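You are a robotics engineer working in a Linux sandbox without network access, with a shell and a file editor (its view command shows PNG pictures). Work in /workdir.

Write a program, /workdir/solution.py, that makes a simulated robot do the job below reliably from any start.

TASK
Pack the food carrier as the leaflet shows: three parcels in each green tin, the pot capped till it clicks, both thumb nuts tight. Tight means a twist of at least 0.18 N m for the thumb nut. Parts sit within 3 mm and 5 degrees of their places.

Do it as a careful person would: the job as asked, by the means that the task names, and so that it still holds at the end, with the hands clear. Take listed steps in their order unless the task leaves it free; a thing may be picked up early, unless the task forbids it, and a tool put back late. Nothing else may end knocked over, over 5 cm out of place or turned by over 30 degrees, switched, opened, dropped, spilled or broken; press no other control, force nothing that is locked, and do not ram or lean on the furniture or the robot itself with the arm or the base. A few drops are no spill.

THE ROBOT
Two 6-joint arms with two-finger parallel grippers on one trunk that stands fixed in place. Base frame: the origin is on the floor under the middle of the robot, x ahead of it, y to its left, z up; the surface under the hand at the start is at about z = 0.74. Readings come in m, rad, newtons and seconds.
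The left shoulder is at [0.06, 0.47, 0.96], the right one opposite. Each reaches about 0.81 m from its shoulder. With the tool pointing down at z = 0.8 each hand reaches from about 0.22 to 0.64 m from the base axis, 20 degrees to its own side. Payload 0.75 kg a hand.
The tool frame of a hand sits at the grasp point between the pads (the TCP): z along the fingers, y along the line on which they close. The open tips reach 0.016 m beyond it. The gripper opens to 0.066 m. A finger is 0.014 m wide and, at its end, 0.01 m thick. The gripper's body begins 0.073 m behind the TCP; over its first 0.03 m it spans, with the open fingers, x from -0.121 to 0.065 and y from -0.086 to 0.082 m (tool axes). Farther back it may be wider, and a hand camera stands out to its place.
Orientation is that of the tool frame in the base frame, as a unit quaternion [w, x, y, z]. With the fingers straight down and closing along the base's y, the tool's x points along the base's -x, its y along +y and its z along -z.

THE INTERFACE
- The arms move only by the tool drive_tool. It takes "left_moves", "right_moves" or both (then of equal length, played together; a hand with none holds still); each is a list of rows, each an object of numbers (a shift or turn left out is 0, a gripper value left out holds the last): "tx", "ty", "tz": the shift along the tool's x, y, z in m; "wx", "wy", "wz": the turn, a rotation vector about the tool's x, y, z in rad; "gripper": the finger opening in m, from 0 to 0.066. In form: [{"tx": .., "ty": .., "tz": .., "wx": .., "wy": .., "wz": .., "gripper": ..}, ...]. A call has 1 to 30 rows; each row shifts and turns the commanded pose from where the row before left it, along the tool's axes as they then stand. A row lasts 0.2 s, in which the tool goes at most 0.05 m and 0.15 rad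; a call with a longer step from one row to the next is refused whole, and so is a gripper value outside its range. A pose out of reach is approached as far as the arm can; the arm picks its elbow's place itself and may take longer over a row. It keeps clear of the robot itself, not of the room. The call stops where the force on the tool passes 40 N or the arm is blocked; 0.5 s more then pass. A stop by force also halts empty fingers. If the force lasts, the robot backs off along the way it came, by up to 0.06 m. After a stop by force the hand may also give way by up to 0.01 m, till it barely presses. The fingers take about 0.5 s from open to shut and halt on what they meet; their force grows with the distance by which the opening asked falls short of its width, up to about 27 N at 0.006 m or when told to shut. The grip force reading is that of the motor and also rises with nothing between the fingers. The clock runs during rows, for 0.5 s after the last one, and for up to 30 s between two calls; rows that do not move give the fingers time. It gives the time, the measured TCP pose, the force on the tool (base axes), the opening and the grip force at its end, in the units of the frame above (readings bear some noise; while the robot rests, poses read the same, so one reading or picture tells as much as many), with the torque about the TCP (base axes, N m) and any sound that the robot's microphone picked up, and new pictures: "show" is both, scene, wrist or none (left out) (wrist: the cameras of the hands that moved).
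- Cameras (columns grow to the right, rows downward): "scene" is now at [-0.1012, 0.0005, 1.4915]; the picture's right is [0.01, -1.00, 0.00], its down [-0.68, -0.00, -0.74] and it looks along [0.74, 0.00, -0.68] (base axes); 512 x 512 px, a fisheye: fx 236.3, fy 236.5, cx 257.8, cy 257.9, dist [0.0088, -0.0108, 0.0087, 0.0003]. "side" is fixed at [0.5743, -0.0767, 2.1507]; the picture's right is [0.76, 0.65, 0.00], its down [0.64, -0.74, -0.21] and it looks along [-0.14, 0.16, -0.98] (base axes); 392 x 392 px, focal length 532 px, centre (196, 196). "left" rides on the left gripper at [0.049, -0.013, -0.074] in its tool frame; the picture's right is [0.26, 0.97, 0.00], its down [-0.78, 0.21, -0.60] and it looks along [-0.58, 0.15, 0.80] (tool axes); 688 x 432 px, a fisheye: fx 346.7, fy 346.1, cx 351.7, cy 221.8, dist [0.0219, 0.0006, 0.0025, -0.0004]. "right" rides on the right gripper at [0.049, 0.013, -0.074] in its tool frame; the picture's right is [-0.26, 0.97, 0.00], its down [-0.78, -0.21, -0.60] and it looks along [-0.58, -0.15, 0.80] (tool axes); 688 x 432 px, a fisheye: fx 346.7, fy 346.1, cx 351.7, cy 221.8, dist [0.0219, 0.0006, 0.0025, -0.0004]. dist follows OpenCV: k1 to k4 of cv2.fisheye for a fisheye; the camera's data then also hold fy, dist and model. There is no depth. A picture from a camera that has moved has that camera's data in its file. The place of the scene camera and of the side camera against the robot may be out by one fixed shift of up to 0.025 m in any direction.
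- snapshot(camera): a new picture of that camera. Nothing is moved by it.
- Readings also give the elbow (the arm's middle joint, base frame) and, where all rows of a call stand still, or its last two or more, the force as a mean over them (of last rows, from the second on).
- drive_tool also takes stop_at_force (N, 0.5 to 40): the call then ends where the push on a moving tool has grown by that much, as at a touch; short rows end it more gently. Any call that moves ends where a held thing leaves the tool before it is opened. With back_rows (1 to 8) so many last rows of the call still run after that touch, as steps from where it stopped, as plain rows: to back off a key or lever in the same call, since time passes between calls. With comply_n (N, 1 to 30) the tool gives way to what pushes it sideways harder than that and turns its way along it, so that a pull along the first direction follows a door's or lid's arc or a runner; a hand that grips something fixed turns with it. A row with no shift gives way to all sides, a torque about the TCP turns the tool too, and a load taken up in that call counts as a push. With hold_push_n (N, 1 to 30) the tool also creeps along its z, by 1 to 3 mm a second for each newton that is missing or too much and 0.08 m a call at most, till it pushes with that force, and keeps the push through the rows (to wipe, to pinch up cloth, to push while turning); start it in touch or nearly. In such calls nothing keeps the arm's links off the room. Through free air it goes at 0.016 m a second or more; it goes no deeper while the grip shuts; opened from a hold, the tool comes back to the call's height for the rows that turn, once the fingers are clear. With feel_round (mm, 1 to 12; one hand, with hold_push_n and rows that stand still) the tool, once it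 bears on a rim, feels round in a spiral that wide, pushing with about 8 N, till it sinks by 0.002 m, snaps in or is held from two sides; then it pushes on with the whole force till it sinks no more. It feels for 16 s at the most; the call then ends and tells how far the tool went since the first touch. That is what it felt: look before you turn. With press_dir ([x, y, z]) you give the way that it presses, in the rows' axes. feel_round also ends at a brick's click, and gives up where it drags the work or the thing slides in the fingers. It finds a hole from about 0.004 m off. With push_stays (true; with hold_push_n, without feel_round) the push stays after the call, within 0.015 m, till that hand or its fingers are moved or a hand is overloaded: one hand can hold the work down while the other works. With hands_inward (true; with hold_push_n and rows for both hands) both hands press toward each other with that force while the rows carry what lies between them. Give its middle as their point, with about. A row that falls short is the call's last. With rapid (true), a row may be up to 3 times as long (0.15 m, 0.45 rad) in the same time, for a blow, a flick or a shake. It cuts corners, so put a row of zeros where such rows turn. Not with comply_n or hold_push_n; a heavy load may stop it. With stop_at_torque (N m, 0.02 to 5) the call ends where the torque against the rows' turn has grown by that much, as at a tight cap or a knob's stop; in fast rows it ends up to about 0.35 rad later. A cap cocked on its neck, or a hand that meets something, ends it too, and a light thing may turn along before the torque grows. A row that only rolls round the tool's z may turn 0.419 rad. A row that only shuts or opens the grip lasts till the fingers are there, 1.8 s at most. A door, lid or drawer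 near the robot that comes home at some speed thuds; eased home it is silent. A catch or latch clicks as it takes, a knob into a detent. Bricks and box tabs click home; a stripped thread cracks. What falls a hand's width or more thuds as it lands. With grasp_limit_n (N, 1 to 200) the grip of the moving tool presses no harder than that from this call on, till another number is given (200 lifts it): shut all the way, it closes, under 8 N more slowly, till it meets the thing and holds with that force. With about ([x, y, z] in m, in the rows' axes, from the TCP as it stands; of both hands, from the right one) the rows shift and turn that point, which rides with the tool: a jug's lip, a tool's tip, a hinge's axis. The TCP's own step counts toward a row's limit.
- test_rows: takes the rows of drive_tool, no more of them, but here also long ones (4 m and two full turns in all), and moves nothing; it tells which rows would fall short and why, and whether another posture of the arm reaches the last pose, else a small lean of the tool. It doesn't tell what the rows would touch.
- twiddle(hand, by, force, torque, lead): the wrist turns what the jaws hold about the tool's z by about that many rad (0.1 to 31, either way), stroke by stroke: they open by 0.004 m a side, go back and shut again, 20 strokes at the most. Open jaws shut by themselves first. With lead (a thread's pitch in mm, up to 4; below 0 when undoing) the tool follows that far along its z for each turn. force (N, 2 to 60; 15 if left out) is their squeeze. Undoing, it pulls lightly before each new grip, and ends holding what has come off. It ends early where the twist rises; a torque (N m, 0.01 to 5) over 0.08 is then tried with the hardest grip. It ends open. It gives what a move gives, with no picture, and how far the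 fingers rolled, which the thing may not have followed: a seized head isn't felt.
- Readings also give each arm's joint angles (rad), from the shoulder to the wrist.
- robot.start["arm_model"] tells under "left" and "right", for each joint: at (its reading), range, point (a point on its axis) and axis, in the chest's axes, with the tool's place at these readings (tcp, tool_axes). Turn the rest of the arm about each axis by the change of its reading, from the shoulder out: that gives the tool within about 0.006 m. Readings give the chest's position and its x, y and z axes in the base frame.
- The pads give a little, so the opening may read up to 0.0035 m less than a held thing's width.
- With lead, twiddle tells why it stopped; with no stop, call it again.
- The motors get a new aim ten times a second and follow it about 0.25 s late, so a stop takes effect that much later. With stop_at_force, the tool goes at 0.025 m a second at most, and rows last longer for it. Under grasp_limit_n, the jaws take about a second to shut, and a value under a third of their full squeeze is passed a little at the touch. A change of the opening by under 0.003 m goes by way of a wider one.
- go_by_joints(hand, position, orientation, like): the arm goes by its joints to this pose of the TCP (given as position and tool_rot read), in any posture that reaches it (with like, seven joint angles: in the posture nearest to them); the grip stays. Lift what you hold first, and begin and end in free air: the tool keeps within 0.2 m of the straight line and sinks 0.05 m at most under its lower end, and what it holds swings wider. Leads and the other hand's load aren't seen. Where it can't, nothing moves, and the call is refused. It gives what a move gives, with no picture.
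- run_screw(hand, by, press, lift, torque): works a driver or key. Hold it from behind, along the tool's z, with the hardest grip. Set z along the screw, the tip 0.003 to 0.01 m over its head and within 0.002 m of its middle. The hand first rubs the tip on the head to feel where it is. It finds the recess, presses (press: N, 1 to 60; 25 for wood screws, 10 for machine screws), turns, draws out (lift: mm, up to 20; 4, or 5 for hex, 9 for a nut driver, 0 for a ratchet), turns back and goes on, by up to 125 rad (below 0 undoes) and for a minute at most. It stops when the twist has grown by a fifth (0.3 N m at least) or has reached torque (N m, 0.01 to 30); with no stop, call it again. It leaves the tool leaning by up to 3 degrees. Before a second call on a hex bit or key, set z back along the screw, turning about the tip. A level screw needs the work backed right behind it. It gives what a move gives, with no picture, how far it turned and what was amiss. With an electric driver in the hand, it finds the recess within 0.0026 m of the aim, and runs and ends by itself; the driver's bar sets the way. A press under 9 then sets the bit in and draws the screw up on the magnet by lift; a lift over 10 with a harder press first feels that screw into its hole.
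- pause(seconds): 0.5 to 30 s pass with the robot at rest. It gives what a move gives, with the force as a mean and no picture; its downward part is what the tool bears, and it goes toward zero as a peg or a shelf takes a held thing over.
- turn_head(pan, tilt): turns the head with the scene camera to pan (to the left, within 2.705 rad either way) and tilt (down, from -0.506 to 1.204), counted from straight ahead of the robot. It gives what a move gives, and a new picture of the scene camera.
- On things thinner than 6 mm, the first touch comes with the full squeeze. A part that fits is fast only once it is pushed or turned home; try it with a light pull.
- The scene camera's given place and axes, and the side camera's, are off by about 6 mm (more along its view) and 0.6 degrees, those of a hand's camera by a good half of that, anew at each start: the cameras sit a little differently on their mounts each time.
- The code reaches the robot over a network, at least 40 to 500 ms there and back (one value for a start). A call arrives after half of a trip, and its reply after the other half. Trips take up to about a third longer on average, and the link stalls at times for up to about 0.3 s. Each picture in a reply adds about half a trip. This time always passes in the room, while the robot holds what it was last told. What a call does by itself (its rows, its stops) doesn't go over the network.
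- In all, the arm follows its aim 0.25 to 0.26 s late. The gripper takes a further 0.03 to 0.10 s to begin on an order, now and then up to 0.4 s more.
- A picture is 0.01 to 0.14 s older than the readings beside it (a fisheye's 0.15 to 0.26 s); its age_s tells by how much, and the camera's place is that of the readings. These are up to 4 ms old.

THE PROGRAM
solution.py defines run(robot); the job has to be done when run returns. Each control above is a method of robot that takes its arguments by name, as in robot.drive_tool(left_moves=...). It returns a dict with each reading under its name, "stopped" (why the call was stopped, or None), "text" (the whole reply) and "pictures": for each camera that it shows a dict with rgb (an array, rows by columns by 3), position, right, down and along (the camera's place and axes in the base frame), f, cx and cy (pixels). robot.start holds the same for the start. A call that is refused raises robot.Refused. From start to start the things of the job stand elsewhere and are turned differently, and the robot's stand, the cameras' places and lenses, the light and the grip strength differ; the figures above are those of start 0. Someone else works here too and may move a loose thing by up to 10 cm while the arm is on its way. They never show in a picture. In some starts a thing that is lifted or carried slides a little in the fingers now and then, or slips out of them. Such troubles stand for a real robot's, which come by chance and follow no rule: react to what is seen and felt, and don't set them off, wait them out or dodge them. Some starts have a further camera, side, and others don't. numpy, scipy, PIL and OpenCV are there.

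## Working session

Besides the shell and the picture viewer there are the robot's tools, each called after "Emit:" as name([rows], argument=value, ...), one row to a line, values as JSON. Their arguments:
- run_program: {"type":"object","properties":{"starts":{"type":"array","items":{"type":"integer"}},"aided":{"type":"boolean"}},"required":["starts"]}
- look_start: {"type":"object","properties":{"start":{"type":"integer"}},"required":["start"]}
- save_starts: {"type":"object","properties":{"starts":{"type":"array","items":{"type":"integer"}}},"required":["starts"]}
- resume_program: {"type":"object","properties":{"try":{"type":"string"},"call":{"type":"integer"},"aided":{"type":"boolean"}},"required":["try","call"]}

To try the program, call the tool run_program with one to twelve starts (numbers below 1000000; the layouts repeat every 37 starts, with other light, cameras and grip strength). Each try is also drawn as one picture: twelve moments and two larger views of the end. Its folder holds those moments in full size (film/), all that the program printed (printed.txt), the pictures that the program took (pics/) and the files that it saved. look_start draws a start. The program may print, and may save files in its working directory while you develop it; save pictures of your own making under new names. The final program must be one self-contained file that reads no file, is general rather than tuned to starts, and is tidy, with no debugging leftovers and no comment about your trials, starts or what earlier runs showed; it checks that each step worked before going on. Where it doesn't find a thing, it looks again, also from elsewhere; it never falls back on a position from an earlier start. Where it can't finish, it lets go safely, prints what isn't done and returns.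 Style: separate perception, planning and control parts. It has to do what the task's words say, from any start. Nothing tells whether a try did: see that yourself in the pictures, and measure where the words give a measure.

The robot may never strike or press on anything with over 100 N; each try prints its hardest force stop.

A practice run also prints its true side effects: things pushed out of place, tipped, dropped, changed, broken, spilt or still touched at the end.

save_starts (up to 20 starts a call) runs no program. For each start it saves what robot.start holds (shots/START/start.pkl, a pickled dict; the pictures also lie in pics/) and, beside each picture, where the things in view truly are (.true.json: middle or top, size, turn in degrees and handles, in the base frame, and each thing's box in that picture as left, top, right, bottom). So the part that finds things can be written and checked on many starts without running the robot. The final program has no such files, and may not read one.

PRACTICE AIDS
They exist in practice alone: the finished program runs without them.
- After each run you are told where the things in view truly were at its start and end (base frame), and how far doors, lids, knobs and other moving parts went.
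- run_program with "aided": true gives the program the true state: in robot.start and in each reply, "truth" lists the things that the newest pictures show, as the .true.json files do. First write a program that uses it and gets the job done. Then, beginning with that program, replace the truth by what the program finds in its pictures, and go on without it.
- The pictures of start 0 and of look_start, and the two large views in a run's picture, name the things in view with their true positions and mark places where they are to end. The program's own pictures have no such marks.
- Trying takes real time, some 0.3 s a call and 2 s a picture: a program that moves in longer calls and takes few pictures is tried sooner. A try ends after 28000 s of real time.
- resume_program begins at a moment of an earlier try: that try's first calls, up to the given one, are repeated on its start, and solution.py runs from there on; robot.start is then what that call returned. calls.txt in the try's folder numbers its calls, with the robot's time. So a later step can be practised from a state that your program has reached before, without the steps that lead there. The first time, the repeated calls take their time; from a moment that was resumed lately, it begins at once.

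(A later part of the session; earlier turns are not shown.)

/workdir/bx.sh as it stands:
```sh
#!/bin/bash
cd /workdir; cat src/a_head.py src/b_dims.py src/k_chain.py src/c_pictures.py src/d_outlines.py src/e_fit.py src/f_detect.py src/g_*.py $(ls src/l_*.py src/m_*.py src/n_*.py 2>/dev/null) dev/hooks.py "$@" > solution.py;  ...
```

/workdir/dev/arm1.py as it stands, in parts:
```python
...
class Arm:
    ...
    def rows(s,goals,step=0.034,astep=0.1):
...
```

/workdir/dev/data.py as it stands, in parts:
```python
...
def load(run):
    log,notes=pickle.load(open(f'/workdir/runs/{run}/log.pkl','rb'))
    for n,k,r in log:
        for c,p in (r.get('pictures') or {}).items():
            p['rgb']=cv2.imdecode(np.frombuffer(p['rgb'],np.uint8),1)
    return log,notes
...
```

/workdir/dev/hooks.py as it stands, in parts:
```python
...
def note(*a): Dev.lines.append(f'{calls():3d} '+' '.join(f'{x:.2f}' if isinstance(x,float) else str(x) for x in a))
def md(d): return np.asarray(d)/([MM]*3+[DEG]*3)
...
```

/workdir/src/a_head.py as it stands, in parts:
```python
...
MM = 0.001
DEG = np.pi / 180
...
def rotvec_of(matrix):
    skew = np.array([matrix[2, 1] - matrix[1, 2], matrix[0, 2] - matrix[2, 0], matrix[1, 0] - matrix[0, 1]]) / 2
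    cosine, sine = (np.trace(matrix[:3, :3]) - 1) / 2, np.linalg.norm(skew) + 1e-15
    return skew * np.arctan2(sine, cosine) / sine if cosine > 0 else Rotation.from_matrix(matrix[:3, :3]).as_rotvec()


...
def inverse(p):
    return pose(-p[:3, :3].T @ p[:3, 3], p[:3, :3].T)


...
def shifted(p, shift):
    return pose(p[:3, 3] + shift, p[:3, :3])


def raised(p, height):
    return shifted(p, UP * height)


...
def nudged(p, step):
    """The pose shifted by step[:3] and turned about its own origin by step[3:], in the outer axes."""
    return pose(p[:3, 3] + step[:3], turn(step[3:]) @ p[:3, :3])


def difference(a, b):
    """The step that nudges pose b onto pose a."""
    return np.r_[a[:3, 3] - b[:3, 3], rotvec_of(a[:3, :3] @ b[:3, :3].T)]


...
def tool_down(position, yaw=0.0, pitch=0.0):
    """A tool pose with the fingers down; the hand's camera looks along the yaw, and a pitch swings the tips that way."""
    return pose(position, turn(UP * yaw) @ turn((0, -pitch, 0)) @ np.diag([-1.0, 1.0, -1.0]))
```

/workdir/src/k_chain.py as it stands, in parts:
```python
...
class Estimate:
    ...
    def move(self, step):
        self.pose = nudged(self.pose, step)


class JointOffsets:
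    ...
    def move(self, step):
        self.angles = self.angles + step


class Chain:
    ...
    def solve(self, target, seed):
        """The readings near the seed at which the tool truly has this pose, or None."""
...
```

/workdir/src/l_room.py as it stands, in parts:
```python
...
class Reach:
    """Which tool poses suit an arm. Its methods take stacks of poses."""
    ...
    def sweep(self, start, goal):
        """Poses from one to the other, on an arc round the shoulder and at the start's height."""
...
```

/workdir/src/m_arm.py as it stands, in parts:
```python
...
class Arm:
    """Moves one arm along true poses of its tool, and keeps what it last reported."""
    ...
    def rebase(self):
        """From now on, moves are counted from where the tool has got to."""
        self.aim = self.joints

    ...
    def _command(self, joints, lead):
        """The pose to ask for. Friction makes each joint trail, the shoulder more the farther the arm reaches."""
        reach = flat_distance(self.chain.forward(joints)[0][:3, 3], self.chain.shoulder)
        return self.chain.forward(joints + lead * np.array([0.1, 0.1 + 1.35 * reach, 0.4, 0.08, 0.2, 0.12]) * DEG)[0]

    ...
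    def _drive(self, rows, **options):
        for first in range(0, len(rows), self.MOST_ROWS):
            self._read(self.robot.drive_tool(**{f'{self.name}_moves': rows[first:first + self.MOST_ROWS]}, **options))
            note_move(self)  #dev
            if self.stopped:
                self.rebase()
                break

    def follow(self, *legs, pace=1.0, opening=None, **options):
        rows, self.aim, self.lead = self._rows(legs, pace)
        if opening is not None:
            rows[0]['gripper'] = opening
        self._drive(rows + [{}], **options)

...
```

View /workdir/v/a.png

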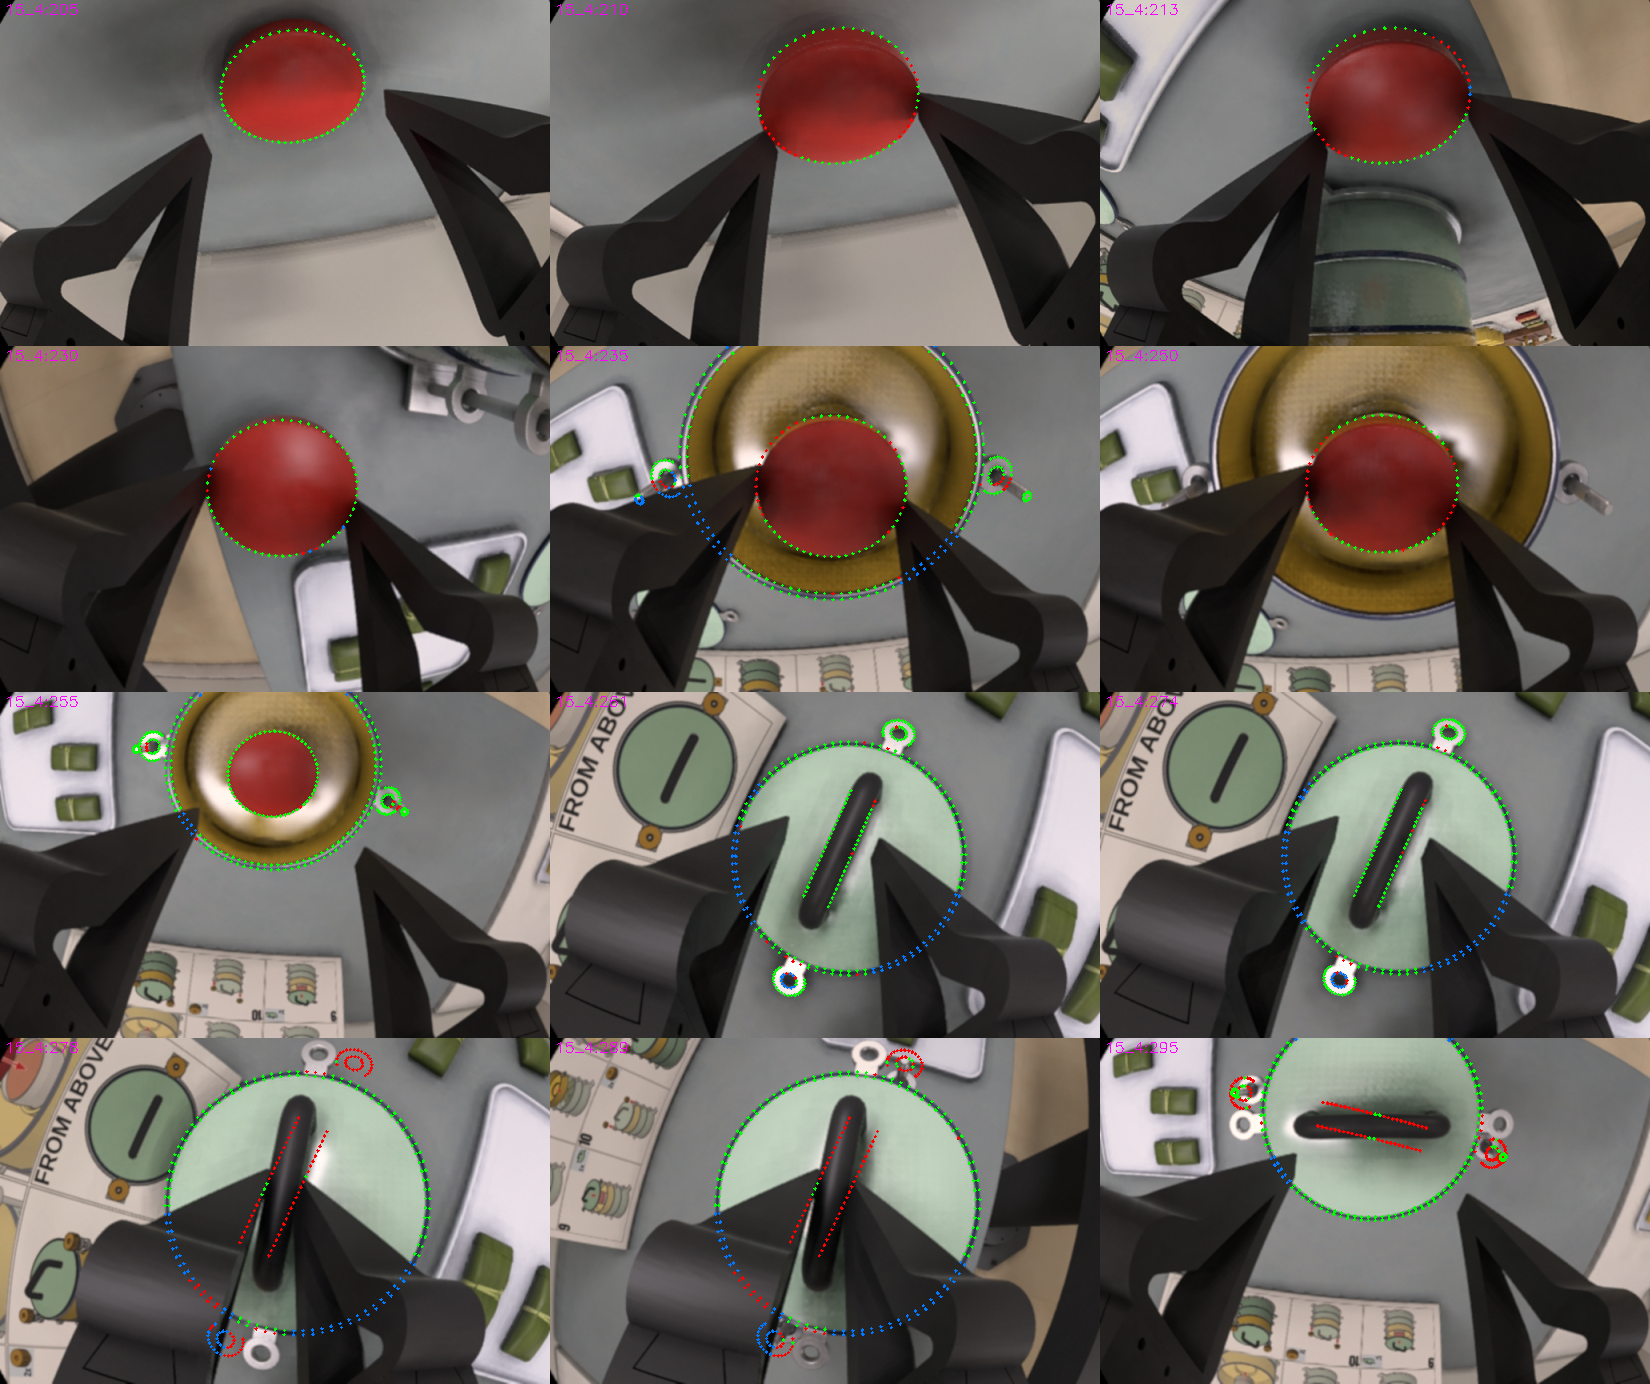

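```bash
cd /workdir; cat src/k_chain.py; cat > dev/x6.py <<'E'

def drive_cmds(arm, aims, step, tail):
    """aims: joint targets; command path resampled"""
    aim,lead=arm.aim,arm.lead; command=arm._command(aim,lead); rows=[]
    cmds=[]
    for j in aims:
        aim,lead=j,np.clip(lead+(j-aim)/(0.05*DEG),-1,1); c=arm._command(aim,lead); prev=cmds[-1] if cmds else command
        d=difference(c,prev); n=int(np.ceil(np.linalg.norm(d[:3])/step)) or 1
        cmds+=[nudged(prev,d*(k+1)/n) for k in range(n)]
    if tail:
        prev=cmds[-2] if len(cmds)>1 else command; d=difference(cmds[-1],prev); cmds[-1:]=[nudged(prev,d*s) for s in (0.57,0.86,1)]
    for c in cmds:
        s=inverse(command)@c; command=c; rows.append(dict(zip(arm.ROW_KEYS,map(float,np.r_[s[:3,3],rotvec_of(s)]))))
    arm.aim,arm.lead=aim,lead; arm._drive(rows+[{}]); return len(rows)
def body(robot):
    arm=Arm(robot,'left'); rng=np.random.default_rng(0); R=Reach(arm.chain)
    for site,yaw in (((0.30,0.25),20),((0.42,0.2),-60),((0.52,0.3),60)):
        home=tool_down((*site,0.915),yaw*DEG)
        arm.follow(list(R.sweep(arm.aimed,raised(home,0.04))[1:]),[home])
        for name,hop,off,step,tail in (('now',8,0,40,0),('hopslow',4,0,4,1),('direct',0,0,3,1),('joint',0,1,4,1),('jointfast',0,1,8,1)):
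            for k in range(6):
                goal=shifted(home,rng.uniform(-1.5,1.5,3)*MM); arm.rebase(); j=arm.chain.solve(goal,arm.aim)
                aims=[j]
                if hop: aims=[arm.chain.solve(raised(goal,hop*MM),j),j]
                if off:
                    up=np.sign(arm.chain.solve(raised(goal,-10*MM),j)-j); aims=[j-up*np.array([0.25,0.4,0.4,0.3,0.3,0.3])*DEG,j]
                n=drive_cmds(arm,aims,step*MM,tail)
                note('R',site[0],name,k,n,*md(difference(arm.pose,goal))[:3],'J',*((arm.joints-j)/DEG))
            arm.rebase(); goal=raised(arm.pose,-10*MM); j=arm.chain.solve(goal,arm.aim); n=drive_cmds(arm,[j],step*MM,tail)
            note('D',site[0],name,0,n,*md(difference(arm.pose,goal))[:3],'J',*((arm.joints-j)/DEG))
            arm.rebase(); arm.move(raised(home,0.02),home)
E
./bx.sh dev/x6.py
```

```text
# ======================================================================================
# The arms' kinematics
# ======================================================================================

class Estimate:
    """A pose that is fitted to pictures, with where it is expected and how far off that may be."""

    def __init__(self, expected, spread):
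        self.pose = expected
        self.expect(expected, spread)

    def expect(self, expected, spread):
        self.expected, self.spread = expected, np.array(spread, float)

    def error(self):
        return difference(self.pose, self.expected)

    def move(self, step):
        self.pose = nudged(self.pose, step)


class JointOffsets:
    """How far the joints truly stand from their readings."""

    def __init__(self):
        self.angles, self.spread = np.zeros(6), np.array([0.8, 0.4, 0.4, 2.5, 2.0, 3.0]) * DEG

    def error(self):
        return self.angles

    def move(self, step):
        self.angles = self.angles + step


class Chain:
    """One arm as the robot's own model has it, and how the true arm differs from that."""

    def __init__(self, model, chest):
        self.used = [j for j, axis in enumerate(model['axis']) if np.any(axis)]
        self.rest = np.array(model['at'])[self.used]
        self.limits = np.array(model['range'])[self.used]
        self.points = apply(chest, np.array(model['point'])[self.used])
        self.axes = unit(np.array(model['axis'])[self.used]) @ chest[:3, :3].T
        self.tool = chest @ pose(model['tcp'], Rotation.from_matrix(np.array(model['tool_axes']).T).as_matrix())
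        self.shoulder = self.points[1]
        self.offsets = JointOffsets()
        self.base = Estimate(pose(self.shoulder), [6 * MM, 2.5 * MM, 3 * MM, 0.25 * DEG, 0.35 * DEG, 0.01 * DEG])

    def forward(self, joints):
        """The tool's pose as the robot reads it, and its Jacobian."""
        rotation, shift = np.eye(3), np.zeros(3)
        points, axes = np.empty((6, 3)), np.empty((6, 3))
        for j, angle in enumerate(joints - self.rest):
            points[j], axes[j] = rotation @ self.points[j] + shift, rotation @ self.axes[j]
            rotation = rotation @ turn(self.axes[j] * angle)
            shift = points[j] - rotation @ self.points[j]
        tool = pose(shift, rotation) @ self.tool
        return tool, np.vstack([np.cross(axes, tool[:3, 3] - points).T, axes.T])

    def true_forward(self, joints):
        """Where the tool truly is at these readings, and its Jacobian."""
        tool, jacobian = self.forward(joints + self.offsets.angles)
        return self.base.pose @ shifted(tool, -self.shoulder), jacobian

    def solve(self, target, seed):
        """The readings near the seed at which the tool truly has this pose, or None."""
        joints = seed.copy()
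        for _ in range(30):
            tool, jacobian = self.true_forward(joints)
            error = difference(target, tool)
            if np.abs(error).max() < 1e-6:
                return joints
            step = np.linalg.solve(jacobian.T @ jacobian + 1e-7 * np.eye(6), jacobian.T @ error)
            joints = joints + step * min(1.0, 0.5 / np.abs(step).max())
        return None
```

Emit:
run_program(starts=[0,13])

```text
start 0: the program ran to its end; ended at 276 s after 123 calls; force stops 0; side effects: none; picture: runs/016_start0/film.png
truly, at the start (base frame, m): carrier frame middle [0.296, 0.281, 0.809], turned -85.0 degrees; ribbed tin middle [0.272, 0.543, 0.759], turned -92.0 degrees; steamed leaf parcel middle [0.254, 0.042, 0.753], turned -117.0 degrees; steamed leaf parcel middle [0.344, 0.043, 0.753], turned 21.0 degrees; steamed leaf parcel middle [0.514, -0.208, 0.749], turned 55.0 degrees; ribbed tin middle [0.51, 0.54, 0.759], turned -168.0 degrees; steamed leaf parcel middle [0.433, -0.254, 0.749], turned -77.0 degrees; steamed leaf parcel middle [0.262, -0.232, 0.749], turned -134.0 degrees; steamed leaf parcel middle [0.523, -0.105, 0.749], turned 131.0 degrees; sauce tin middle [0.464, 0.313, 0.759], turned -90.0 degrees; chilli paste pot middle [0.617, -0.115, 0.753], turned -65.0 degrees; carrier lid middle [0.486, 0.075, 0.762], turned -90.0 degrees; pot cap middle [0.315, -0.14, 0.745], turned -17.0 degrees; thumb nut middle [0.412, -0.138, 0.748], turned 94.0 degrees; thumb nut middle [0.442, -0.092, 0.748], turned -108.0 degrees; parcel tray middle [0.293, 0.043, 0.745], turned -95.0 degrees
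truly, at the end (base frame, m): carrier frame middle [0.296, 0.281, 0.809], turned -85.0 degrees; ribbed tin middle [0.272, 0.543, 0.759], turned -92.0 degrees; steamed leaf parcel middle [0.254, 0.042, 0.753], turned -117.0 degrees; steamed leaf parcel middle [0.344, 0.043, 0.753], turned 21.0 degrees; steamed leaf parcel middle [0.514, -0.208, 0.749], turned 55.0 degrees; ribbed tin middle [0.51, 0.54, 0.759], turned -168.0 degrees; steamed leaf parcel middle [0.433, -0.254, 0.749], turned -77.0 degrees; steamed leaf parcel middle [0.262, -0.232, 0.749], turned -134.0 degrees; steamed leaf parcel middle [0.523, -0.105, 0.749], turned 131.0 degrees; sauce tin middle [0.464, 0.313, 0.759], turned -90.0 degrees; chilli paste pot middle [0.617, -0.115, 0.753], turned -65.0 degrees; carrier lid middle [0.486, 0.075, 0.762], turned -90.0 degrees; pot cap middle [0.315, -0.14, 0.745], turned -17.0 degrees; thumb nut middle [0.412, -0.138, 0.748], turned 94.0 degrees; thumb nut middle [0.442, -0.092, 0.748], turned -108.0 degrees; leaflet middle [0.651, 0.22, 0.873], turned -90.0 degrees

start 13: the program ran to its end; ended at 263 s after 123 calls; force stops 0; side effects: none; picture: runs/016_start13/film.png
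truly, at the start (base frame, m): carrier frame middle [0.323, 0.262, 0.809], turned -83.0 degrees; ribbed tin middle [0.327, 0.547, 0.759], turned -93.0 degrees; steamed leaf parcel middle [0.349, 0.08, 0.753], turned 46.0 degrees; steamed leaf parcel middle [0.331, -0.153, 0.749], turned -110.0 degrees; steamed leaf parcel middle [0.641, -0.19, 0.749], turned -62.0 degrees; ribbed tin middle [0.562, 0.557, 0.759], turned 164.0 degrees; steamed leaf parcel middle [0.285, -0.012, 0.753], turned -94.0 degrees; steamed leaf parcel middle [0.345, -0.013, 0.753], turned -87.0 degrees; steamed leaf parcel middle [0.404, -0.015, 0.753], turned -93.0 degrees; sauce tin middle [0.504, 0.303, 0.759], turned -93.0 degrees; chilli paste pot middle [0.31, -0.257, 0.753], turned 36.0 degrees; carrier lid middle [0.536, 0.075, 0.762], turned -90.0 degrees; pot cap middle [0.505, -0.165, 0.745], turned -9.0 degrees; thumb nut middle [0.535, -0.063, 0.748], turned 129.0 degrees; thumb nut middle [0.436, -0.105, 0.748], turned -70.0 degrees; parcel tray middle [0.346, 0.034, 0.745], turned -91.0 degrees
truly, at the end (base frame, m): carrier frame middle [0.323, 0.262, 0.809], turned -83.0 degrees; ribbed tin middle [0.327, 0.547, 0.759], turned -93.0 degrees; steamed leaf parcel middle [0.349, 0.08, 0.753], turned 46.0 degrees; steamed leaf parcel middle [0.331, -0.153, 0.749], turned -110.0 degrees; steamed leaf parcel middle [0.641, -0.19, 0.749], turned -62.0 degrees; ribbed tin middle [0.562, 0.557, 0.759], turned 164.0 degrees; steamed leaf parcel middle [0.285, -0.012, 0.753], turned -94.0 degrees; steamed leaf parcel middle [0.345, -0.013, 0.753], turned -87.0 degrees; steamed leaf parcel middle [0.404, -0.015, 0.753], turned -93.0 degrees; sauce tin middle [0.504, 0.303,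 0.759], turned -93.0 degrees; chilli paste pot middle [0.31, -0.257, 0.753], turned 36.0 degrees; carrier lid middle [0.536, 0.075, 0.762], turned -90.0 degrees; pot cap middle [0.505, -0.165, 0.745], turned -9.0 degrees; thumb nut middle [0.535, -0.063, 0.748], turned 129.0 degrees; thumb nut middle [0.436, -0.105, 0.748], turned -70.0 degrees; leaflet middle [0.701, 0.22, 0.873], turned -90.0 degrees
```

```bash
cd /workdir; python3 - <<'E'
import numpy as np
np.set_printoptions(precision=2,suppress=True,linewidth=200)
for s in (0,13):
    L=[l.split() for l in open(f'runs/016_start{s}/notes.txt') if l.split()[1] in 'RD']
    for site in ('0.30','0.42','0.52'):
        for m in ('now','hopslow','direct','joint','jointfast'):
            R=np.array([[float(x) for x in l[6:9]+l[10:]] for l in L if l[1]=='R' and l[2]==site and l[3]==m]); D=np.array([[float(x) for x in l[6:9]] for l in L if l[1]=='D' and l[2]==site and l[3]==m])
            print(s,site,m.ljust(9),'first',R[0,:3],'rms',np.sqrt((R[1:,:3]**2).mean(0)),'J',np.sqrt((R[1:,3:]**2).mean(0)),'D',D[0], [l[5] for l in L if l[2]==site and l[3]==m][2])
E
```

```text
0 0.30 now       first [ 0.59 -0.61 -2.12] rms [0.83 0.44 0.97] J [0.09 0.09 0.13 0.1  0.33 0.13] D [-0.6  0.4  0. ] 2
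0 0.30 hopslow   first [-0.2  -0.47 -0.99] rms [0.17 0.51 0.71] J [0.12 0.1  0.08 0.12 0.13 0.23] D [-0.9  0.9  0.1] 11
0 0.30 direct    first [1.34 0.73 1.1 ] rms [0.89 0.31 0.84] J [0.14 0.11 0.24 0.11 0.28 0.23] D [-0.3 -0.3  0.1] 5
0 0.30 joint     first [ 1.29 -0.85 -0.85] rms [0.7  0.18 0.39] J [0.11 0.16 0.25 0.23 0.28 0.1 ] D [ 0.2  0.2 -0.7] 10
0 0.30 jointfast first [0.18 0.34 0.3 ] rms [0.53 0.78 0.75] J [0.17 0.15 0.08 0.16 0.15 0.22] D [ 0.6 -0.4  1.1] 6
0 0.42 now       first [ 0.32 -0.7  -0.24] rms [1.45 1.07 1.33] J [0.13 0.19 0.36 0.11 0.32 0.25] D [ 0.6 -0.8  1.3] 2
0 0.42 hopslow   first [-1.22 -1.5  -2.84] rms [0.66 0.25 1.24] J [0.07 0.29 0.33 0.16 0.37 0.21] D [-0.4  0.2 -0.2] 8
0 0.42 direct    first [ 0.54 -1.08 -1.97] rms [0.58 0.76 1.05] J [0.05 0.25 0.25 0.18 0.17 0.19] D [-0.5  0.3 -1. ] 6
0 0.42 joint     first [-1.72  1.97 -3.33] rms [0.57 0.78 0.98] J [0.1  0.15 0.22 0.1  0.2  0.28] D [-0.5  0.1 -0.4] 10
0 0.42 jointfast first [-0.77 -0.03 -1.83] rms [0.3  0.59 1.02] J [0.07 0.09 0.08 0.11 0.05 0.17] D [-1.3  0.7 -0.6] 8
0 0.52 now       first [ 0.22  0.16 -2.82] rms [1.31 0.97 2.74] J [0.1  0.18 0.6  0.12 0.45 0.13] D [ 0.2 -0.1  0.2] 2
0 0.52 hopslow   first [ 1.07  0.83 -1.86] rms [0.71 0.27 1.21] J [0.03 0.06 0.16 0.15 0.24 0.18] D [-0.9 -0.   0.1] 14
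0 0.52 direct    first [ 1.98  0.78 -0.84] rms [0.93 0.88 1.48] J [0.06 0.18 0.18 0.09 0.36 0.22] D [ 0.7 -0.8  2.2] 4
0 0.52 joint     first [ 0.92  0.46 -2.29] rms [1.23 0.53 2.64] J [0.09 0.18 0.27 0.13 0.15 0.17] D [ 1.4 -0.5  4. ] 12
0 0.52 jointfast first [ 1.22  0.86 -2.96] rms [0.68 0.65 1.61] J [0.07 0.15 0.11 0.11 0.22 0.17] D [ 0.8 -0.1  1.9] 9
13 0.30 now       first [-0.51 -0.21  0.28] rms [0.93 0.51 0.56] J [0.19 0.15 0.14 0.11 0.22 0.45] D [ 1.  -0.9  0.6] 2
13 0.30 hopslow   first [-0.2  -1.17 -0.28] rms [0.57 0.88 0.93] J [0.09 0.14 0.13 0.18 0.21 0.36] D [-1.3  1.2 -0.8] 11
13 0.30 direct    first [-0.36 -0.47 -1.7 ] rms [0.3  0.59 0.52] J [0.13 0.13 0.2  0.13 0.21 0.1 ] D [-0.9 -0.1  0.7] 3
13 0.30 joint     first [ 0.69 -0.55 -0.95] rms [0.69 0.6  0.9 ] J [0.16 0.22 0.19 0.13 0.16 0.29] D [-0.3  0.4  0.3] 10
13 0.30 jointfast first [-1.02  0.34 -0.1 ] rms [0.52 0.78 0.86] J [0.03 0.15 0.27 0.18 0.24 0.24] D [-0.6  0.5  0.1] 6
13 0.42 now       first [-0.98  0.6  -1.74] rms [1.22 0.94 2.49] J [0.12 0.2  0.36 0.1  0.31 0.23] D [ 0.2 -0.1  0.5] 2
13 0.42 hopslow   first [-0.32  0.4  -1.94] rms [0.45 0.5  0.72] J [0.05 0.1  0.1  0.13 0.18 0.2 ] D [-0.1  0.1 -0.4] 9
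13 0.42 direct    first [ 0.74 -1.38  0.23] rms [0.16 0.48 1.  ] J [0.05 0.08 0.2  0.07 0.26 0.19] D [-0.2  1.1  0.2] 5
13 0.42 joint     first [ 1.48 -1.53 -0.53] rms [1.05 1.99 1.92] J [0.19 0.12 0.27 0.13 0.25 0.21] D [-0.1  1.3 -0.6] 12
13 0.42 jointfast first [-0.77  0.37 -0.23] rms [0.98 0.95 0.79] J [0.1  0.16 0.15 0.1  0.21 0.2 ] D [-0.4 -0.6 -0.2] 8
13 0.52 now       first [ 0.72  0.56 -2.92] rms [1.42 0.9  1.42] J [0.1  0.27 0.51 0.09 0.37 0.19] D [-1.2 -0.5  0.6] 2
13 0.52 hopslow   first [ 0.66  0.43 -1.36] rms [0.55 0.51 1.47] J [0.07 0.14 0.22 0.1  0.23 0.16] D [ 0.4 -0.2 -0.6] 15
13 0.52 direct    first [0.78 0.58 1.86] rms [0.77 0.66 1.29] J [0.11 0.1  0.34 0.11 0.37 0.24] D [-0.1 -0.9 -1.7] 5
13 0.52 joint     first [-1.08 -1.24 -2.19] rms [0.88 0.73 0.72] J [0.08 0.12 0.16 0.08 0.23 0.24] D [0.2 0.2 0.2] 12
13 0.52 jointfast first [-2.28 -0.44 -3.26] rms [0.47 0.64 1.49] J [0.08 0.21 0.15 0.09 0.26 0.11] D [ 0.4 -0.   1.6] 8
```

```bash
cd /workdir; grep -v "test ok" runs/015_start13/notes.txt | awk '$1>=183 && $1<=228' | cut -c1-180; for s in 0 19; do grep -B12 TROUBLE runs/015_start$s/notes.txt | grep -v "test ok"| cut -c1-170; done;  grep -v "test ok" runs/015_start4/notes.txt | awk '$1>=301' | cut -c1-170 | grep -v "  fit"
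```

```text
183   l p [326.2 261.6 855.3] e [-0.4  0.2 -0.3  0.  -0.2 -0.2] F [-0.4 -0.2  6. ] w 46.60 
184   fit pot [-0.  0.  0. -0.  0. -0.] support 0.93 0.93
184 held pot [325.7 260.6 828.6] yaw 127.0 tilt 1.8 err [ 2.5 -1.   0.6] yaw -36.0 truetilt 2
185   l p [326.4 260.9 855.2] e [-0.2 -0.5 -0.4 -0.1 -0.2 -0.3] F [ 1.6 -2.6  1.1] w 56.80 
186   l p [325.9 261.9 900.1] e [-0.5  1.  -0.   0.2  0.2  0.1] F [ 1.9 -1.  -7.6] w 56.80 
188   l p [342.  268.8 944.3] e [-0.  -1.6 -0.2  0.4  0.1 -0.2] F [ 1.3 -0.8  5.1] w 65.70 
189   fit yellow tin [-0.3 -0.2 -0.1 -0.  -0.  -0.1] support 0.70 0.98
189 frame frame [325.5 260.5 739.6] yaw 97.0 tilt 0.0 err [ 2.5 -1.5 -0.4] yaw -0.0 truetilt 0
189   fit pot [-0.5  0.3 -1.4  0.1 -0.2  0. ] support 1.00 1.00
189 packed pot [325.6 260.7 827. ] yaw 127.2 tilt 1.8 err [ 2.4 -1.  -1. ] yaw -35.8 truetilt 2 [-0.1  0.5 -1.3  0.1 -0.2  0. ]
189 == checkpoint step 11 t  cpu 61.29
189 plan cap right relay 18.35 tilt 5.00 grip [ 1.7  1.7 19.2] goal [ 252. -120.  740.]
191   l p [ 328.4  500.3 1026.4] e [-1.6  0.3 -3.6 -0.9  0.4  0.4] F [5.2 1.5 3.5] w 65.70 
193   r p [ 504.1 -166.2  813.4] e [-4.4 -2.6 -5.9 -0.8  1.  -0.1] F [-10.6  -6.6   2.5] w 66.20 
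194   fit cap [-0.7 -0.2 -0.1 -0.   0.   1.1] support 1.00 1.00
194 seen cap [ 506.2 -165.6  739.9] yaw 3.9 tilt 0.0 err [ 1.2 -0.6 -0.1] yaw 12.9 truetilt 0
195   r p [ 509.6 -162.4  776.4] e [ 1.7  1.4  0.2 -0.1 -0.1 -0. ] F [-4.9 -3.3  4.4] w 66.20 
196   fit cap [ 0.   0.3 -0.3 -0.   0.  -0. ] support 0.97 1.00
196 near cap [ 506.3 -165.3  739.6] yaw 3.9 tilt 0.0 err [ 1.3 -0.3 -0.4] yaw 12.9 truetilt 0
197   r p [ 509.3 -162.8  775. ] e [ 1.5  0.7 -0.9  0.4 -0.2  0.1] F [4.7 2.9 2.6] w 66.20 
198   r p [ 506.3 -164.6  775.2] e [-1.6 -1.1 -0.7 -0.2  0.3  0. ] F [6.2 3.6 1.6] w 66.20 
199   r p [ 508.9 -163.1  777.3] e [ 1.   0.4  1.4  0.1 -0.2 -0. ] F [-7.3 -4.7  3.1] w 66.20 
200   r p [ 508.9 -162.6  761.6] e [ 1.   0.9  2.7  0.2 -0.4  0. ] F [2.7 1.2 3.9] w 66.20 
201   r p [ 508.8 -162.6  761.3] e [ 0.9  0.9  2.5  0.1 -0.4  0.1] F [0.  0.4 5.4] w 53.10 
202   r p [ 507.8 -163.2  793.6] e [-0.   0.2 -0.2  0.  -0.2 -0.1] F [ 0.6  0.1 -7.9] w 53.10 
203   fit cap [-1.5 -1.1 -0.4  3.2 -4.6 -0.1] support 0.85 0.93
203 held cap [ 504.4 -166.6  771.5] yaw 3.5 tilt 5.3 err [ 0.1 -1.8 -1.6] yaw 12.5 truetilt 1
205   r p [ 254.6 -114.6  784.8] e [ 3.8 -1.2  3.2  0.  -1.1  0.2] F [0.1 1.2 4.3] w 53.10 
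206   fit cap [ 0.3  2.  -0.3 -4.5  0.5  0.4] support 0.80 0.94
206 held cap [ 256.5 -120.   763.2] yaw 63.4 tilt 4.5 err [ 1.4 -0.6  0.2] yaw 13.4 truetilt 5
207   r p [ 251.1 -114.7  762.1] e [ 0.7  1.6  0.2  0.1 -0.1 -0.3] F [ 1.2  3.4 12.4] w 53.10 
208   r p [ 251.  -114.6  762.1] e [ 0.7  1.7  0.2  0.1 -0.1 -0.3] F [ 2.1  3.7 11.9] w 53.10 
209   r p [ 250.  -115.8  759.4] e [-1.  -1.2 -2.7 -0.3  0.2  0. ] F [-1.4 -1.   3.9] w 65.30 
210   r p [ 250.6 -115.7  804.9] e [ 0.6  0.1  0.5  0.  -0.1  0.1] F [ 1.2  1.1 -8.2] w 65.30 
210 plan cap left direct 1.34 tilt 15.00 grip [-0.2 -0.2 20.3] goal [325.3 261.2 845. ]
212   r p [ 300.2 -351.2 1030.1] e [ 0.2 -1.2  0.1  0.7  0.2  0.1] F [1.3 0.4 4.8] w 65.30 
214   l p [ 255.2 -113.8  805.8] e [  2.4   4.8 -14.5   1.9  -0.8  -0.1] F [ 1.  -2.7  4. ] w 65.70 
215   l p [ 255.2 -113.7  805.4] e [  2.4   4.9 -14.9   1.9  -0.8  -0.1] F [ 1.5 -1.   4. ] w 65.70 
216   fit cap [ 4.5 -2.1  0.1 -0.   0.  -0. ] support 1.00 1.00
216 seen cap [ 257.2 -120.4  740.1] yaw 62.5 tilt 0.0 err [ 2.2 -1.4  0.1] yaw 10.5 truetilt 0
217   l p [ 256.5 -120.5  777.8] e [-0.8  0.2  0.4  0.3 -0.  -0.1] F [-6.9 17.6  3.7] w 65.70 
218   fit cap [-0.  -0.   0.2 -0.   0.   0. ] support 0.92 0.98
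218 near cap [ 257.1 -120.5  740.3] yaw 62.5 tilt 0.1 err [ 2.1 -1.5  0.3] yaw 10.5 truetilt 0
219   l p [ 256.2 -119.8  769.7] e [-1.   1.   9.1 -0.  -0.  -0.1] F [-1.1  2.8  4.5] w 65.70 
220   l p [ 255.8 -118.6  767.5] e [-1.4  2.1  6.9  0.2  0.3 -0.3] F [-2.6  8.   3.6] w 0.20 
220 TROUBLE the fingers missed the cap
221   l p [ 255.7 -118.6  767.4] e [-1.5  2.1  6.8  0.2  0.3 -0.3] F [-2.8  7.9  3.3] w 0.20 
222   l p [ 256.6 -119.7  820. ] e [ 0.9 -1.1  2.6 -0.2 -0.1  0.3] F [-0.4 -2.7 -8. ] w 0.20 
224   l p [ 325.9  501.6 1037.7] e [-4.1  1.6  7.7 -2.3  0.   0.1] F [9.1 1.3 2. ] w 0.20 
225   l p [ 325.7  502.  1024.4] e [-4.3  2.  -5.6 -2.2 -0.   0.2] F [ 2.4 -0.7  4.3] w 0.20 
227   r p [ 260.8 -131.3  955.6] e [-0.1 -0.6 -1.1 -0.5 -0.3 -0.1] F [0.4 1.7 4.6] w 65.30 
228 Traceback (most recent call last):
133 plan pot right relay 5.89 tilt 25.00 grip [-1.6 -0.9 27. ] goal [288. -12. 744.]
135   l p [ 328.3  499.3 1027.3] e [-1.7 -0.7 -2.7 -0.5  0.2  0.1] F [ 1.1 -0.5  4.9] w 66.00 
137   r p [ 613.1 -113.1  817.5] e [-1.8 -1.7 -9.5 -0.7  1.2 -0.4] F [-10.8  -7.    2.6] w 66.00 
138   fit pot [-0.5  0.1 -0.1 -0.   0.   0. ] support 1.00 1.00
138 seen pot [ 615.8 -110.1  739.9] yaw 10.6 tilt 0.1 err [-1.2  4.9 -0.1] yaw 75.6 truetilt 0
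139   r p [ 617.2 -109.8  796.1] e [ 2.8  1.5  4.2  0.2 -0.5  0.1] F [3.5 2.  5.6] w 66.00 
140   fit pot [-0.  -0.1  0.1 -0.   0.   0. ] support 1.00 1.00
140 near pot [ 615.8 -110.2  740. ] yaw 10.6 tilt 0.1 err [-1.2  4.8  0. ] yaw 75.6 truetilt 0
141   r p [ 612.8 -111.6  789.7] e [-1.6 -0.2 -2.3  0.1  0.1  0.3] F [-4.9 -2.8  3.7] w 66.00 
142   r p [ 613.  -111.7  783.3] e [-1.4 -0.3 16.3 -0.2  0.2  0.2] F [-1.  -0.7 -1.8] w 66.00 stopped in row 2 (right hand): the force on the tool changed by as much as w
142 TROUBLE the right arm stopped in row 2 (right hand): the force on the tool changed by as much as was asked; the commanded pose now lies on the row's line, as far alon
 54 seen green tin [279.1 509.5 740.6] yaw 89.6 tilt 0.0 err [ 0.1 -2.4  0.6] yaw -0.4 truetilt 0
 56   l p [343.6 519.7 803.3] e [ 0.6  0.5 -0.9  0.1  0.   0.3] F [2.  0.5 4.8] w 28.40 
 57   fit green tin [-0.8 -0.1  0.6 -0.1 -0.2  0.1] support 0.68 0.88
 57 near green tin [278.3 509.5 741.2] yaw 89.7 tilt 0.3 err [-0.8 -2.5  1.2] yaw -0.3 truetilt 0
 58   l p [342.7 519.6 769.9] e [ 0.6  0.3 -0.3  0.1  0.1 -0.1] F [2.8 0.  5.8] w 28.40 
 59   l p [342.3 519.5 769.6] e [ 0.2  0.2 -0.5  0.   0.2 -0.1] F [ 1.4 -0.4  6.1] w 2.40 
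 60   l p [341.5 519.2 802.8] e [-0.6 -0.1 -2.3 -0.2  0.4 -0.3] F [ -1.9  -0.6 -11.9] w 2.40 
 61   fit green tin [-0.   0.3 -0.2 -0.3 -0.3 -3.6] support 0.37 1.00
 61 held green tin [277.2 513.7 774.2] yaw 85.8 tilt 0.7 err [-1.9 -2.1  1.2] yaw -0.2 truetilt 0
 63   l p [325.5 380.3 892.3] e [133.9 160.6 -22.   -0.3  -0.  107.2] F [2.  0.3 5.9] w 0.00 stopped in row 18 (left hand): the held thing left the tool; the commanded po
 63 TROUBLE the left arm stopped in row 18 (left hand): the held thing left the tool; the commanded pose is now the measured one
--
151 plan pot right relay 4.08 tilt 5.00 grip [ 2.3  3.9 26.6] goal [276. -48. 744.]
153   l p [ 329.3  500.4 1025.9] e [-0.7  0.4 -4.1 -0.8  0.5 -0.2] F [ 2.9 -0.2  4.7] w 66.00 
155   r p [ 231.1 -256.4  829.6] e [ 2.1  1.5  2.9  0.2 -0.6  0.1] F [1.2 0.6 5.5] w 66.40 
156   fit pot [-0.2 -0.1 -0.1 -0.  -0.  -0. ] support 1.00 1.00
156 seen pot [ 226.4 -261.9  739.9] yaw -1.5 tilt 0.0 err [-2.6 -1.9 -0.1] yaw -30.5 truetilt 0
157   r p [ 228.4 -259.1  791.3] e [-0.4 -1.1 -0.3 -0.1 -0.2  0.1] F [1.2 1.8 5.4] w 66.40 
158   fit pot [-0.1  0.1 -0.   0.   0.   0. ] support 0.98 0.98
158 near pot [ 226.3 -261.7  739.9] yaw -1.5 tilt 0.0 err [-2.7 -1.7 -0.1] yaw -30.5 truetilt 0
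159   r p [ 228.6 -259.2  787.7] e [-0.1 -1.3 21.2 -0.2 -0.1  0.1] F [0.  0.4 4.9] w 66.40 
160   r p [ 227.1 -260.4  786.2] e [-1.6 -2.5 19.7 -0.4  0.3  0. ] F [-1.1 -1.   2.2] w 0.10 
160 TROUBLE the fingers missed the pot
301   r p [ 598.7 -206.7  781.5] e [ 0.7  0.9 -0.6 -0.3 -0.1  0.1] F [-1.8 -1.2  5. ] w 44.00 
302 near thumb nut [ 600.5 -207.1  739.6] yaw 2.7 tilt 0.0 err [-6.5  0.9 -0.4] yaw -88.3 truetilt 0
303   r p [ 598.5 -205.9  764.8] e [ 1.1  1.3  2.9  0.2 -0.   0.3] F [1.9 1.2 3.8] w 42.00 
304   r p [ 598.5 -207.2  762.9] e [ 1.1  0.   1.1  0.2 -0.2  0. ] F [-5.3 -1.8  2.7] w 24.90 
305   r p [ 598.2 -207.   798.2] e [ 0.9  0.2  1.3  0.3 -0.   0.1] F [ 5.5  3.5 -8.9] w 24.90 
306 held thumb nut [ 601.3 -206.8  774.9] yaw 2.8 tilt 0.7 err [-5.6  1.2 -0.1] yaw -88.2 truetilt 0
308   r p [290.9  64.7 780.9] e [ 2.5 -4.  -2.3 -0.4 -1.1 -0.2] F [1.6 1.9 4. ] w 24.90 
309 held thumb nut [291.1  68.2 757.4] yaw 96.9 tilt 1.4 err [-6.1  0.2  0.4] yaw -88.1 truetilt 1
310   r p [290.7  63.7 772.7] e [ 2.2 -4.7  9.2 -0.7 -1.2 -0.1] F [ 6.3 11.8 -3.3] w 24.90 stopped in row 2 (right hand): the force on the tool changed by as much as was 
311   r p [290.6  63.6 772.7] e [-0.1 -0.1  0.  -0.   0.   0. ] F [ 6.9 11.9 -3. ] w 24.90 
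312   r p [290.4  63.2 772.3] e [-0.2 -0.4 -0.4 -0.1  0.  -0. ] F [ 6.2 12.1 -3.3] w 37.20 
313   r p [290.3  62.8 828.4] e [-0.1 -0.5 11.1  0.6 -0.3 -0. ] F [ 6.6 11.6 -5.9] w 37.20 
313 plan thumb nut left direct 0.91 tilt 0.00 grip [-1.   0.3 22. ] goal [379.9 126.6 877.3]
315   r p [ 296.4 -352.8 1034. ] e [-3.6 -2.8  4.   1.6  0.2 -0.2] F [1.6 0.9 5.9] w 37.20 
317   l p [293.4  70.2 815.4] e [ 2.9  4.2 -6.6  1.6 -0.6 -0.3] F [ 0.8 -2.1  4.6] w 66.00 
318 seen thumb nut [290.9  67.5 740. ] yaw 96.9 tilt 0.0 err [-5.1  1.5 -0. ] yaw -88.1 truetilt 0
319   l p [291.7  66.4 782.2] e [ 0.9 -0.1  0.2 -0.   0.2  0.1] F [ 0.4 -1.8  4.1] w 42.00 
320 near thumb nut [291.1  67.4 739.9] yaw 96.9 tilt 0.0 err [-4.9  1.4 -0.1] yaw -88.1 truetilt 0
321   l p [291.5  67.1 763.4] e [ 0.5  0.7  1.5 -0.   0.   0.6] F [ 2.2 -1.4  4.2] w 42.00 
322   l p [291.6  67.4 762.5] e [ 0.6  1.   0.6 -0.  -0.2  0.3] F [-1.3  5.8  5.2] w 24.40 
323   l p [291.7  67.5 797.1] e [ 0.7  1.   0.2 -0.2 -0.3  0.3] F [ 1.7 -2.5 -7.3] w 24.40 
324 held thumb nut [292.   66.5 774.2] yaw 97.7 tilt 1.4 err [-5.2  0.5  0.2] yaw -88.3 truetilt 0
326   l p [379.6 129.1 935.2] e [-1.   1.7 -0.9 -0.4  0.2  0.5] F [ 1.3 -1.1  3.9] w 24.40 
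327 held thumb nut [378.  128.4 911.5] yaw 67.9 tilt 5.0 err [-5.3  0.4 -0.5] yaw -88.1 truetilt 1
327 base frame [390.5 204.2 739.4] yaw 82.5 tilt 0.0 err [-5.6  1.3 -0.6] yaw -0.5 truetilt 0
328   l p [378.3 130.  933.6] e [-1.4  3.2 -0.3  0.7  4.4  0.4] F [-9.6  8.1 -2.5] w 24.30 stopped in row 3 (left hand): the force on the tool changed by as much as was a
328 TROUBLE the left arm stopped in row 3 (left hand): the force on the tool changed by as much as was asked; the commanded pose now lies on the row's line, as far along 
329   l p [378.3 129.9 933.6] e [-0.  -0.1  0.   0.   0.  -0.1] F [-8.4  8.8 -2.4] w 24.30 
330   l p [380.  127.9 944.4] e [ 1.7 -2.   0.7 -0.2  0.2  0. ] F [-6.8  6.8 -4.1] w 24.30 
332   l p [299.6  72.4 776.5] e [ 0.4 -0.2 -7.2  0.7  0.9  0.2] F [ 1.9 -2.1  3.4] w 24.30 
333 held thumb nut [300.8  71.7 753.2] yaw 90.1 tilt 3.6 err [-4.7 -0.4 -0.8] yaw -88.9 truetilt 3
334   l p [301.1  72.9 764.8] e [ 0.9 -0.3  1.5 -0.1 -0.4 -0.3] F [-6.4  8.8  2.5] w 24.30 
335   l p [301.2  72.8 764.8] e [ 1.  -0.4  1.5 -0.1 -0.4 -0.3] F [-7.4  8.5  2.9] w 24.30 
336   l p [301.5  72.4 764.8] e [ 0.3 -0.4 -0.   0.  -0.   0.3] F [-3.1  3.9  2.6] w 36.50 
337   l p [301.7  73.  809.1] e [ 0.2  0.6 -0.7 -0.1  0.1 -0.1] F [ 3.7 -5.9 -6.8] w 36.50 
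339   l p [306.9  78.1 953.7] e [ 0.8  2.  -1.4  0.1  0.3 -0.1] F [-0.3 -0.3  3.5] w 66.10 
340 Traceback (most recent call last):
  File "solution.py", line 2084, in run
    try: (globals().get('body') or real_run)(Dev.robot)
         ~~~~~~~~~~~~~~~~~~~~~~~~~~~~~~~~~~~^^^^^^^^^^^
  File "solution.py", line 2090, in body
    job.work(skip=(2,3,4,6,7,8))
    ~~~~~~~~^^^^^^^^^^^^^^^^^^^^
  File "solution.py", line 2015, in work
    self.recover()
    ~~~~~~~~~~~~^^
  File "solution.py", line 2005, in recover
    self.hands.search(self.part.kind, self.part.position)
    ~~~~~~~~~~~~~~~~~^^^^^^^^^^^^^^^^^^^^^^^^^^^^^^^^^^^^
  File "solution.py", line 1722, in search
    thing = self.scene.discover(self.look_from(view), kind, near)
  File "solution.py", line 1101, in discover
    for foot in {TABLE_Z, self.level(kind, near)}:
                ^^^^^^^^^^^^^^^^^^^^^^^^^^^^^^^^^
TypeError: unhashable type: 'numpy.ndarray'
```

```bash
cd /workdir; python3 - <<'E'
import pickle,numpy as np
for s,c in ((19,159),(13,219),(0,142),(4,249)):
    D=pickle.load(open(f'runs/015_start{s}/log.pkl','rb')); n,k,r=D['log'][c]; rows=list(k.values())[0]
    print(s,c,{a:b for a,b in k.items() if 'moves' not in a},[[round(x.get(q,0)*1e3,1) for q in ('tx','ty','tz')] for x in rows],D['log'][c-2][2].get('time_s'),r['time_s']); print(r['text'][:420].replace('\n',' | '),'...',r['text'][-200:].replace('\n',' | ')); print()
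print([k for k in r])
E
```

```text
19 159 {'stop_at_force': 14} [[-0.9, -0.0, 6.9], [-1.4, -0.1, 10.7], [-2.1, -0.1, 6.4], [0.0, 0.0, 0.0]] 309.8 311.4
time_s: 311.4 | left_position: [0.3292, 0.5062, 1.0248] | left_tool_rot: [0.004, -0.017, 1.0, 0.016] | left_force: [0.5, -0.6, 2.7] | left_wrist_torque: [0.07, 0.25, 0.01] | left_grip_width: 0.066 | left_finger_force: 0.0 | left_joint angles: [-0.11, -0.288, 0.0, 1.993, -0.031, 1.428, -0.075] | left_elbow: [0.0327, 0.4665, 1.2647] | right_position: [0.2308, -0.2564, 0.7905] | right_tool_rot: [-0.039, -0.444, 0.895, -0.017] | right_force:  ... rad) | right joints allow a turn about the tool's z of: [1.745, 0.0] | chest position: [-0.0, 0.0001, 0.9599] | chest axes: [[1.0, 0.0, 0.0], [0.0, 1.0, 0.0], [0.0, 0.0, 1.0]] | head pan, tilt: [0.646, 0.942]

13 219 {'stop_at_force': 14} [[6.3, -0.2, 8.1], [1.8, 0.1, 7.3], [1.2, 0.1, 4.7], [0.0, 0.0, 0.0]] 364.0 365.6
time_s: 365.6 | left_position: [0.2541, -0.1185, 0.769] | left_tool_rot: [0.111, 0.599, 0.79, -0.068] | left_force: [-1.1, 2.8, 4.5] | left_wrist_torque: [0.24, -0.07, -0.02] | left_grip_width: 0.0657 | left_finger_force: 0.1 | left_joint angles: [1.257, 1.019, 0.0, 0.908, -0.017, 0.955, -0.033] | left_elbow: [0.1487, 0.1989, 1.0691] | left hand out of reach, approached as far as the arm can: row 2 (row 2: the arm would meet the robot ... ] | left joints allow a turn about the tool's z of: [0.0, -2.094] | chest position: [-0.0001, 0.0002, 0.9599] | chest axes: [[1.0, 0.0, 0.0], [0.0, 1.0, 0.0], [0.0, 0.0, 1.0]] | head pan, tilt: [0.565, 0.925]

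0 142 {'stop_at_force': 14} [[-3.2, -1.0, 2.9], [3.9, -0.4, 9.2], [2.5, -0.1, 5.9], [0.0, 0.0, 0.0]] None 263.9
time_s: 263.9 | left_position: [0.332, 0.4912, 1.0269] | left_tool_rot: [0.001, -0.022, 0.999, -0.046] | left_force: [-0.4, 0.0, -0.3] | left_wrist_torque: [0.05, -0.24, 0.05] | left_grip_width: 0.066 | left_finger_force: 0.1 | left_joint angles: [-0.143, -0.272, 0.0, 1.974, 0.093, 1.45, -0.112] | left_elbow: [0.0346, 0.4665, 1.2626] | right_position: [0.6132, -0.1151, 0.7852] | right_tool_rot: [0.209, -0.347, 0.912, 0.067] | right_force: ... , 1.0]] | head pan, tilt: [0.005, 0.745] | stopped in row 2 (right hand): the force on the tool changed by as much as was asked; the commanded pose now lies on the row's line, as far along as the tool got

4 249 {} [[-0.5, 0.3, 2.9], [0.0, 0.0, 0.0]] 397.8 399.8
time_s: 399.8 | left_position: [0.4058, 0.198, 0.8692] | left_tool_rot: [-0.08, 0.155, 0.984, -0.039] | left_force: [1.8, 0.7, 14.5] | left_wrist_torque: [0.38, 0.35, -0.15] | left_grip_width: 0.054 | left_finger_force: 17.7 | left_joint angles: [0.604, 0.482, 0.0, 1.545, 0.148, 1.23, 0.232] | left_elbow: [0.217, 0.3611, 1.2001] | right_position: [0.2983, -0.3489, 1.0307] | right_tool_rot: [0.016, -0.005, 0.999, 0.037] | right_force: [-0. ... ints allow a turn about the tool's z of: [3.142, -2.793] | chest position: [-0.0002, 0.0001, 0.9599] | chest axes: [[1.0, 0.0, 0.0002], [0.0, 1.0, 0.0], [-0.0002, 0.0, 1.0]] | head pan, tilt: [0.164, 0.531]

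['stopped', 'text', 'time_s', 'left_position', 'left_tool_rot', 'left_force', 'left_wrist_torque', 'left_grip_width', 'left_finger_force', 'left_joint angles', 'left_elbow', 'right_position', 'right_tool_rot', 'right_force', 'right_wrist_torque', 'right_grip_width', 'right_finger_force', 'right_joint angles', 'right_elbow', "left joints allow a turn about the tool's z of", 'chest position', 'chest axes', 'head pan, tilt', 'truth']
```

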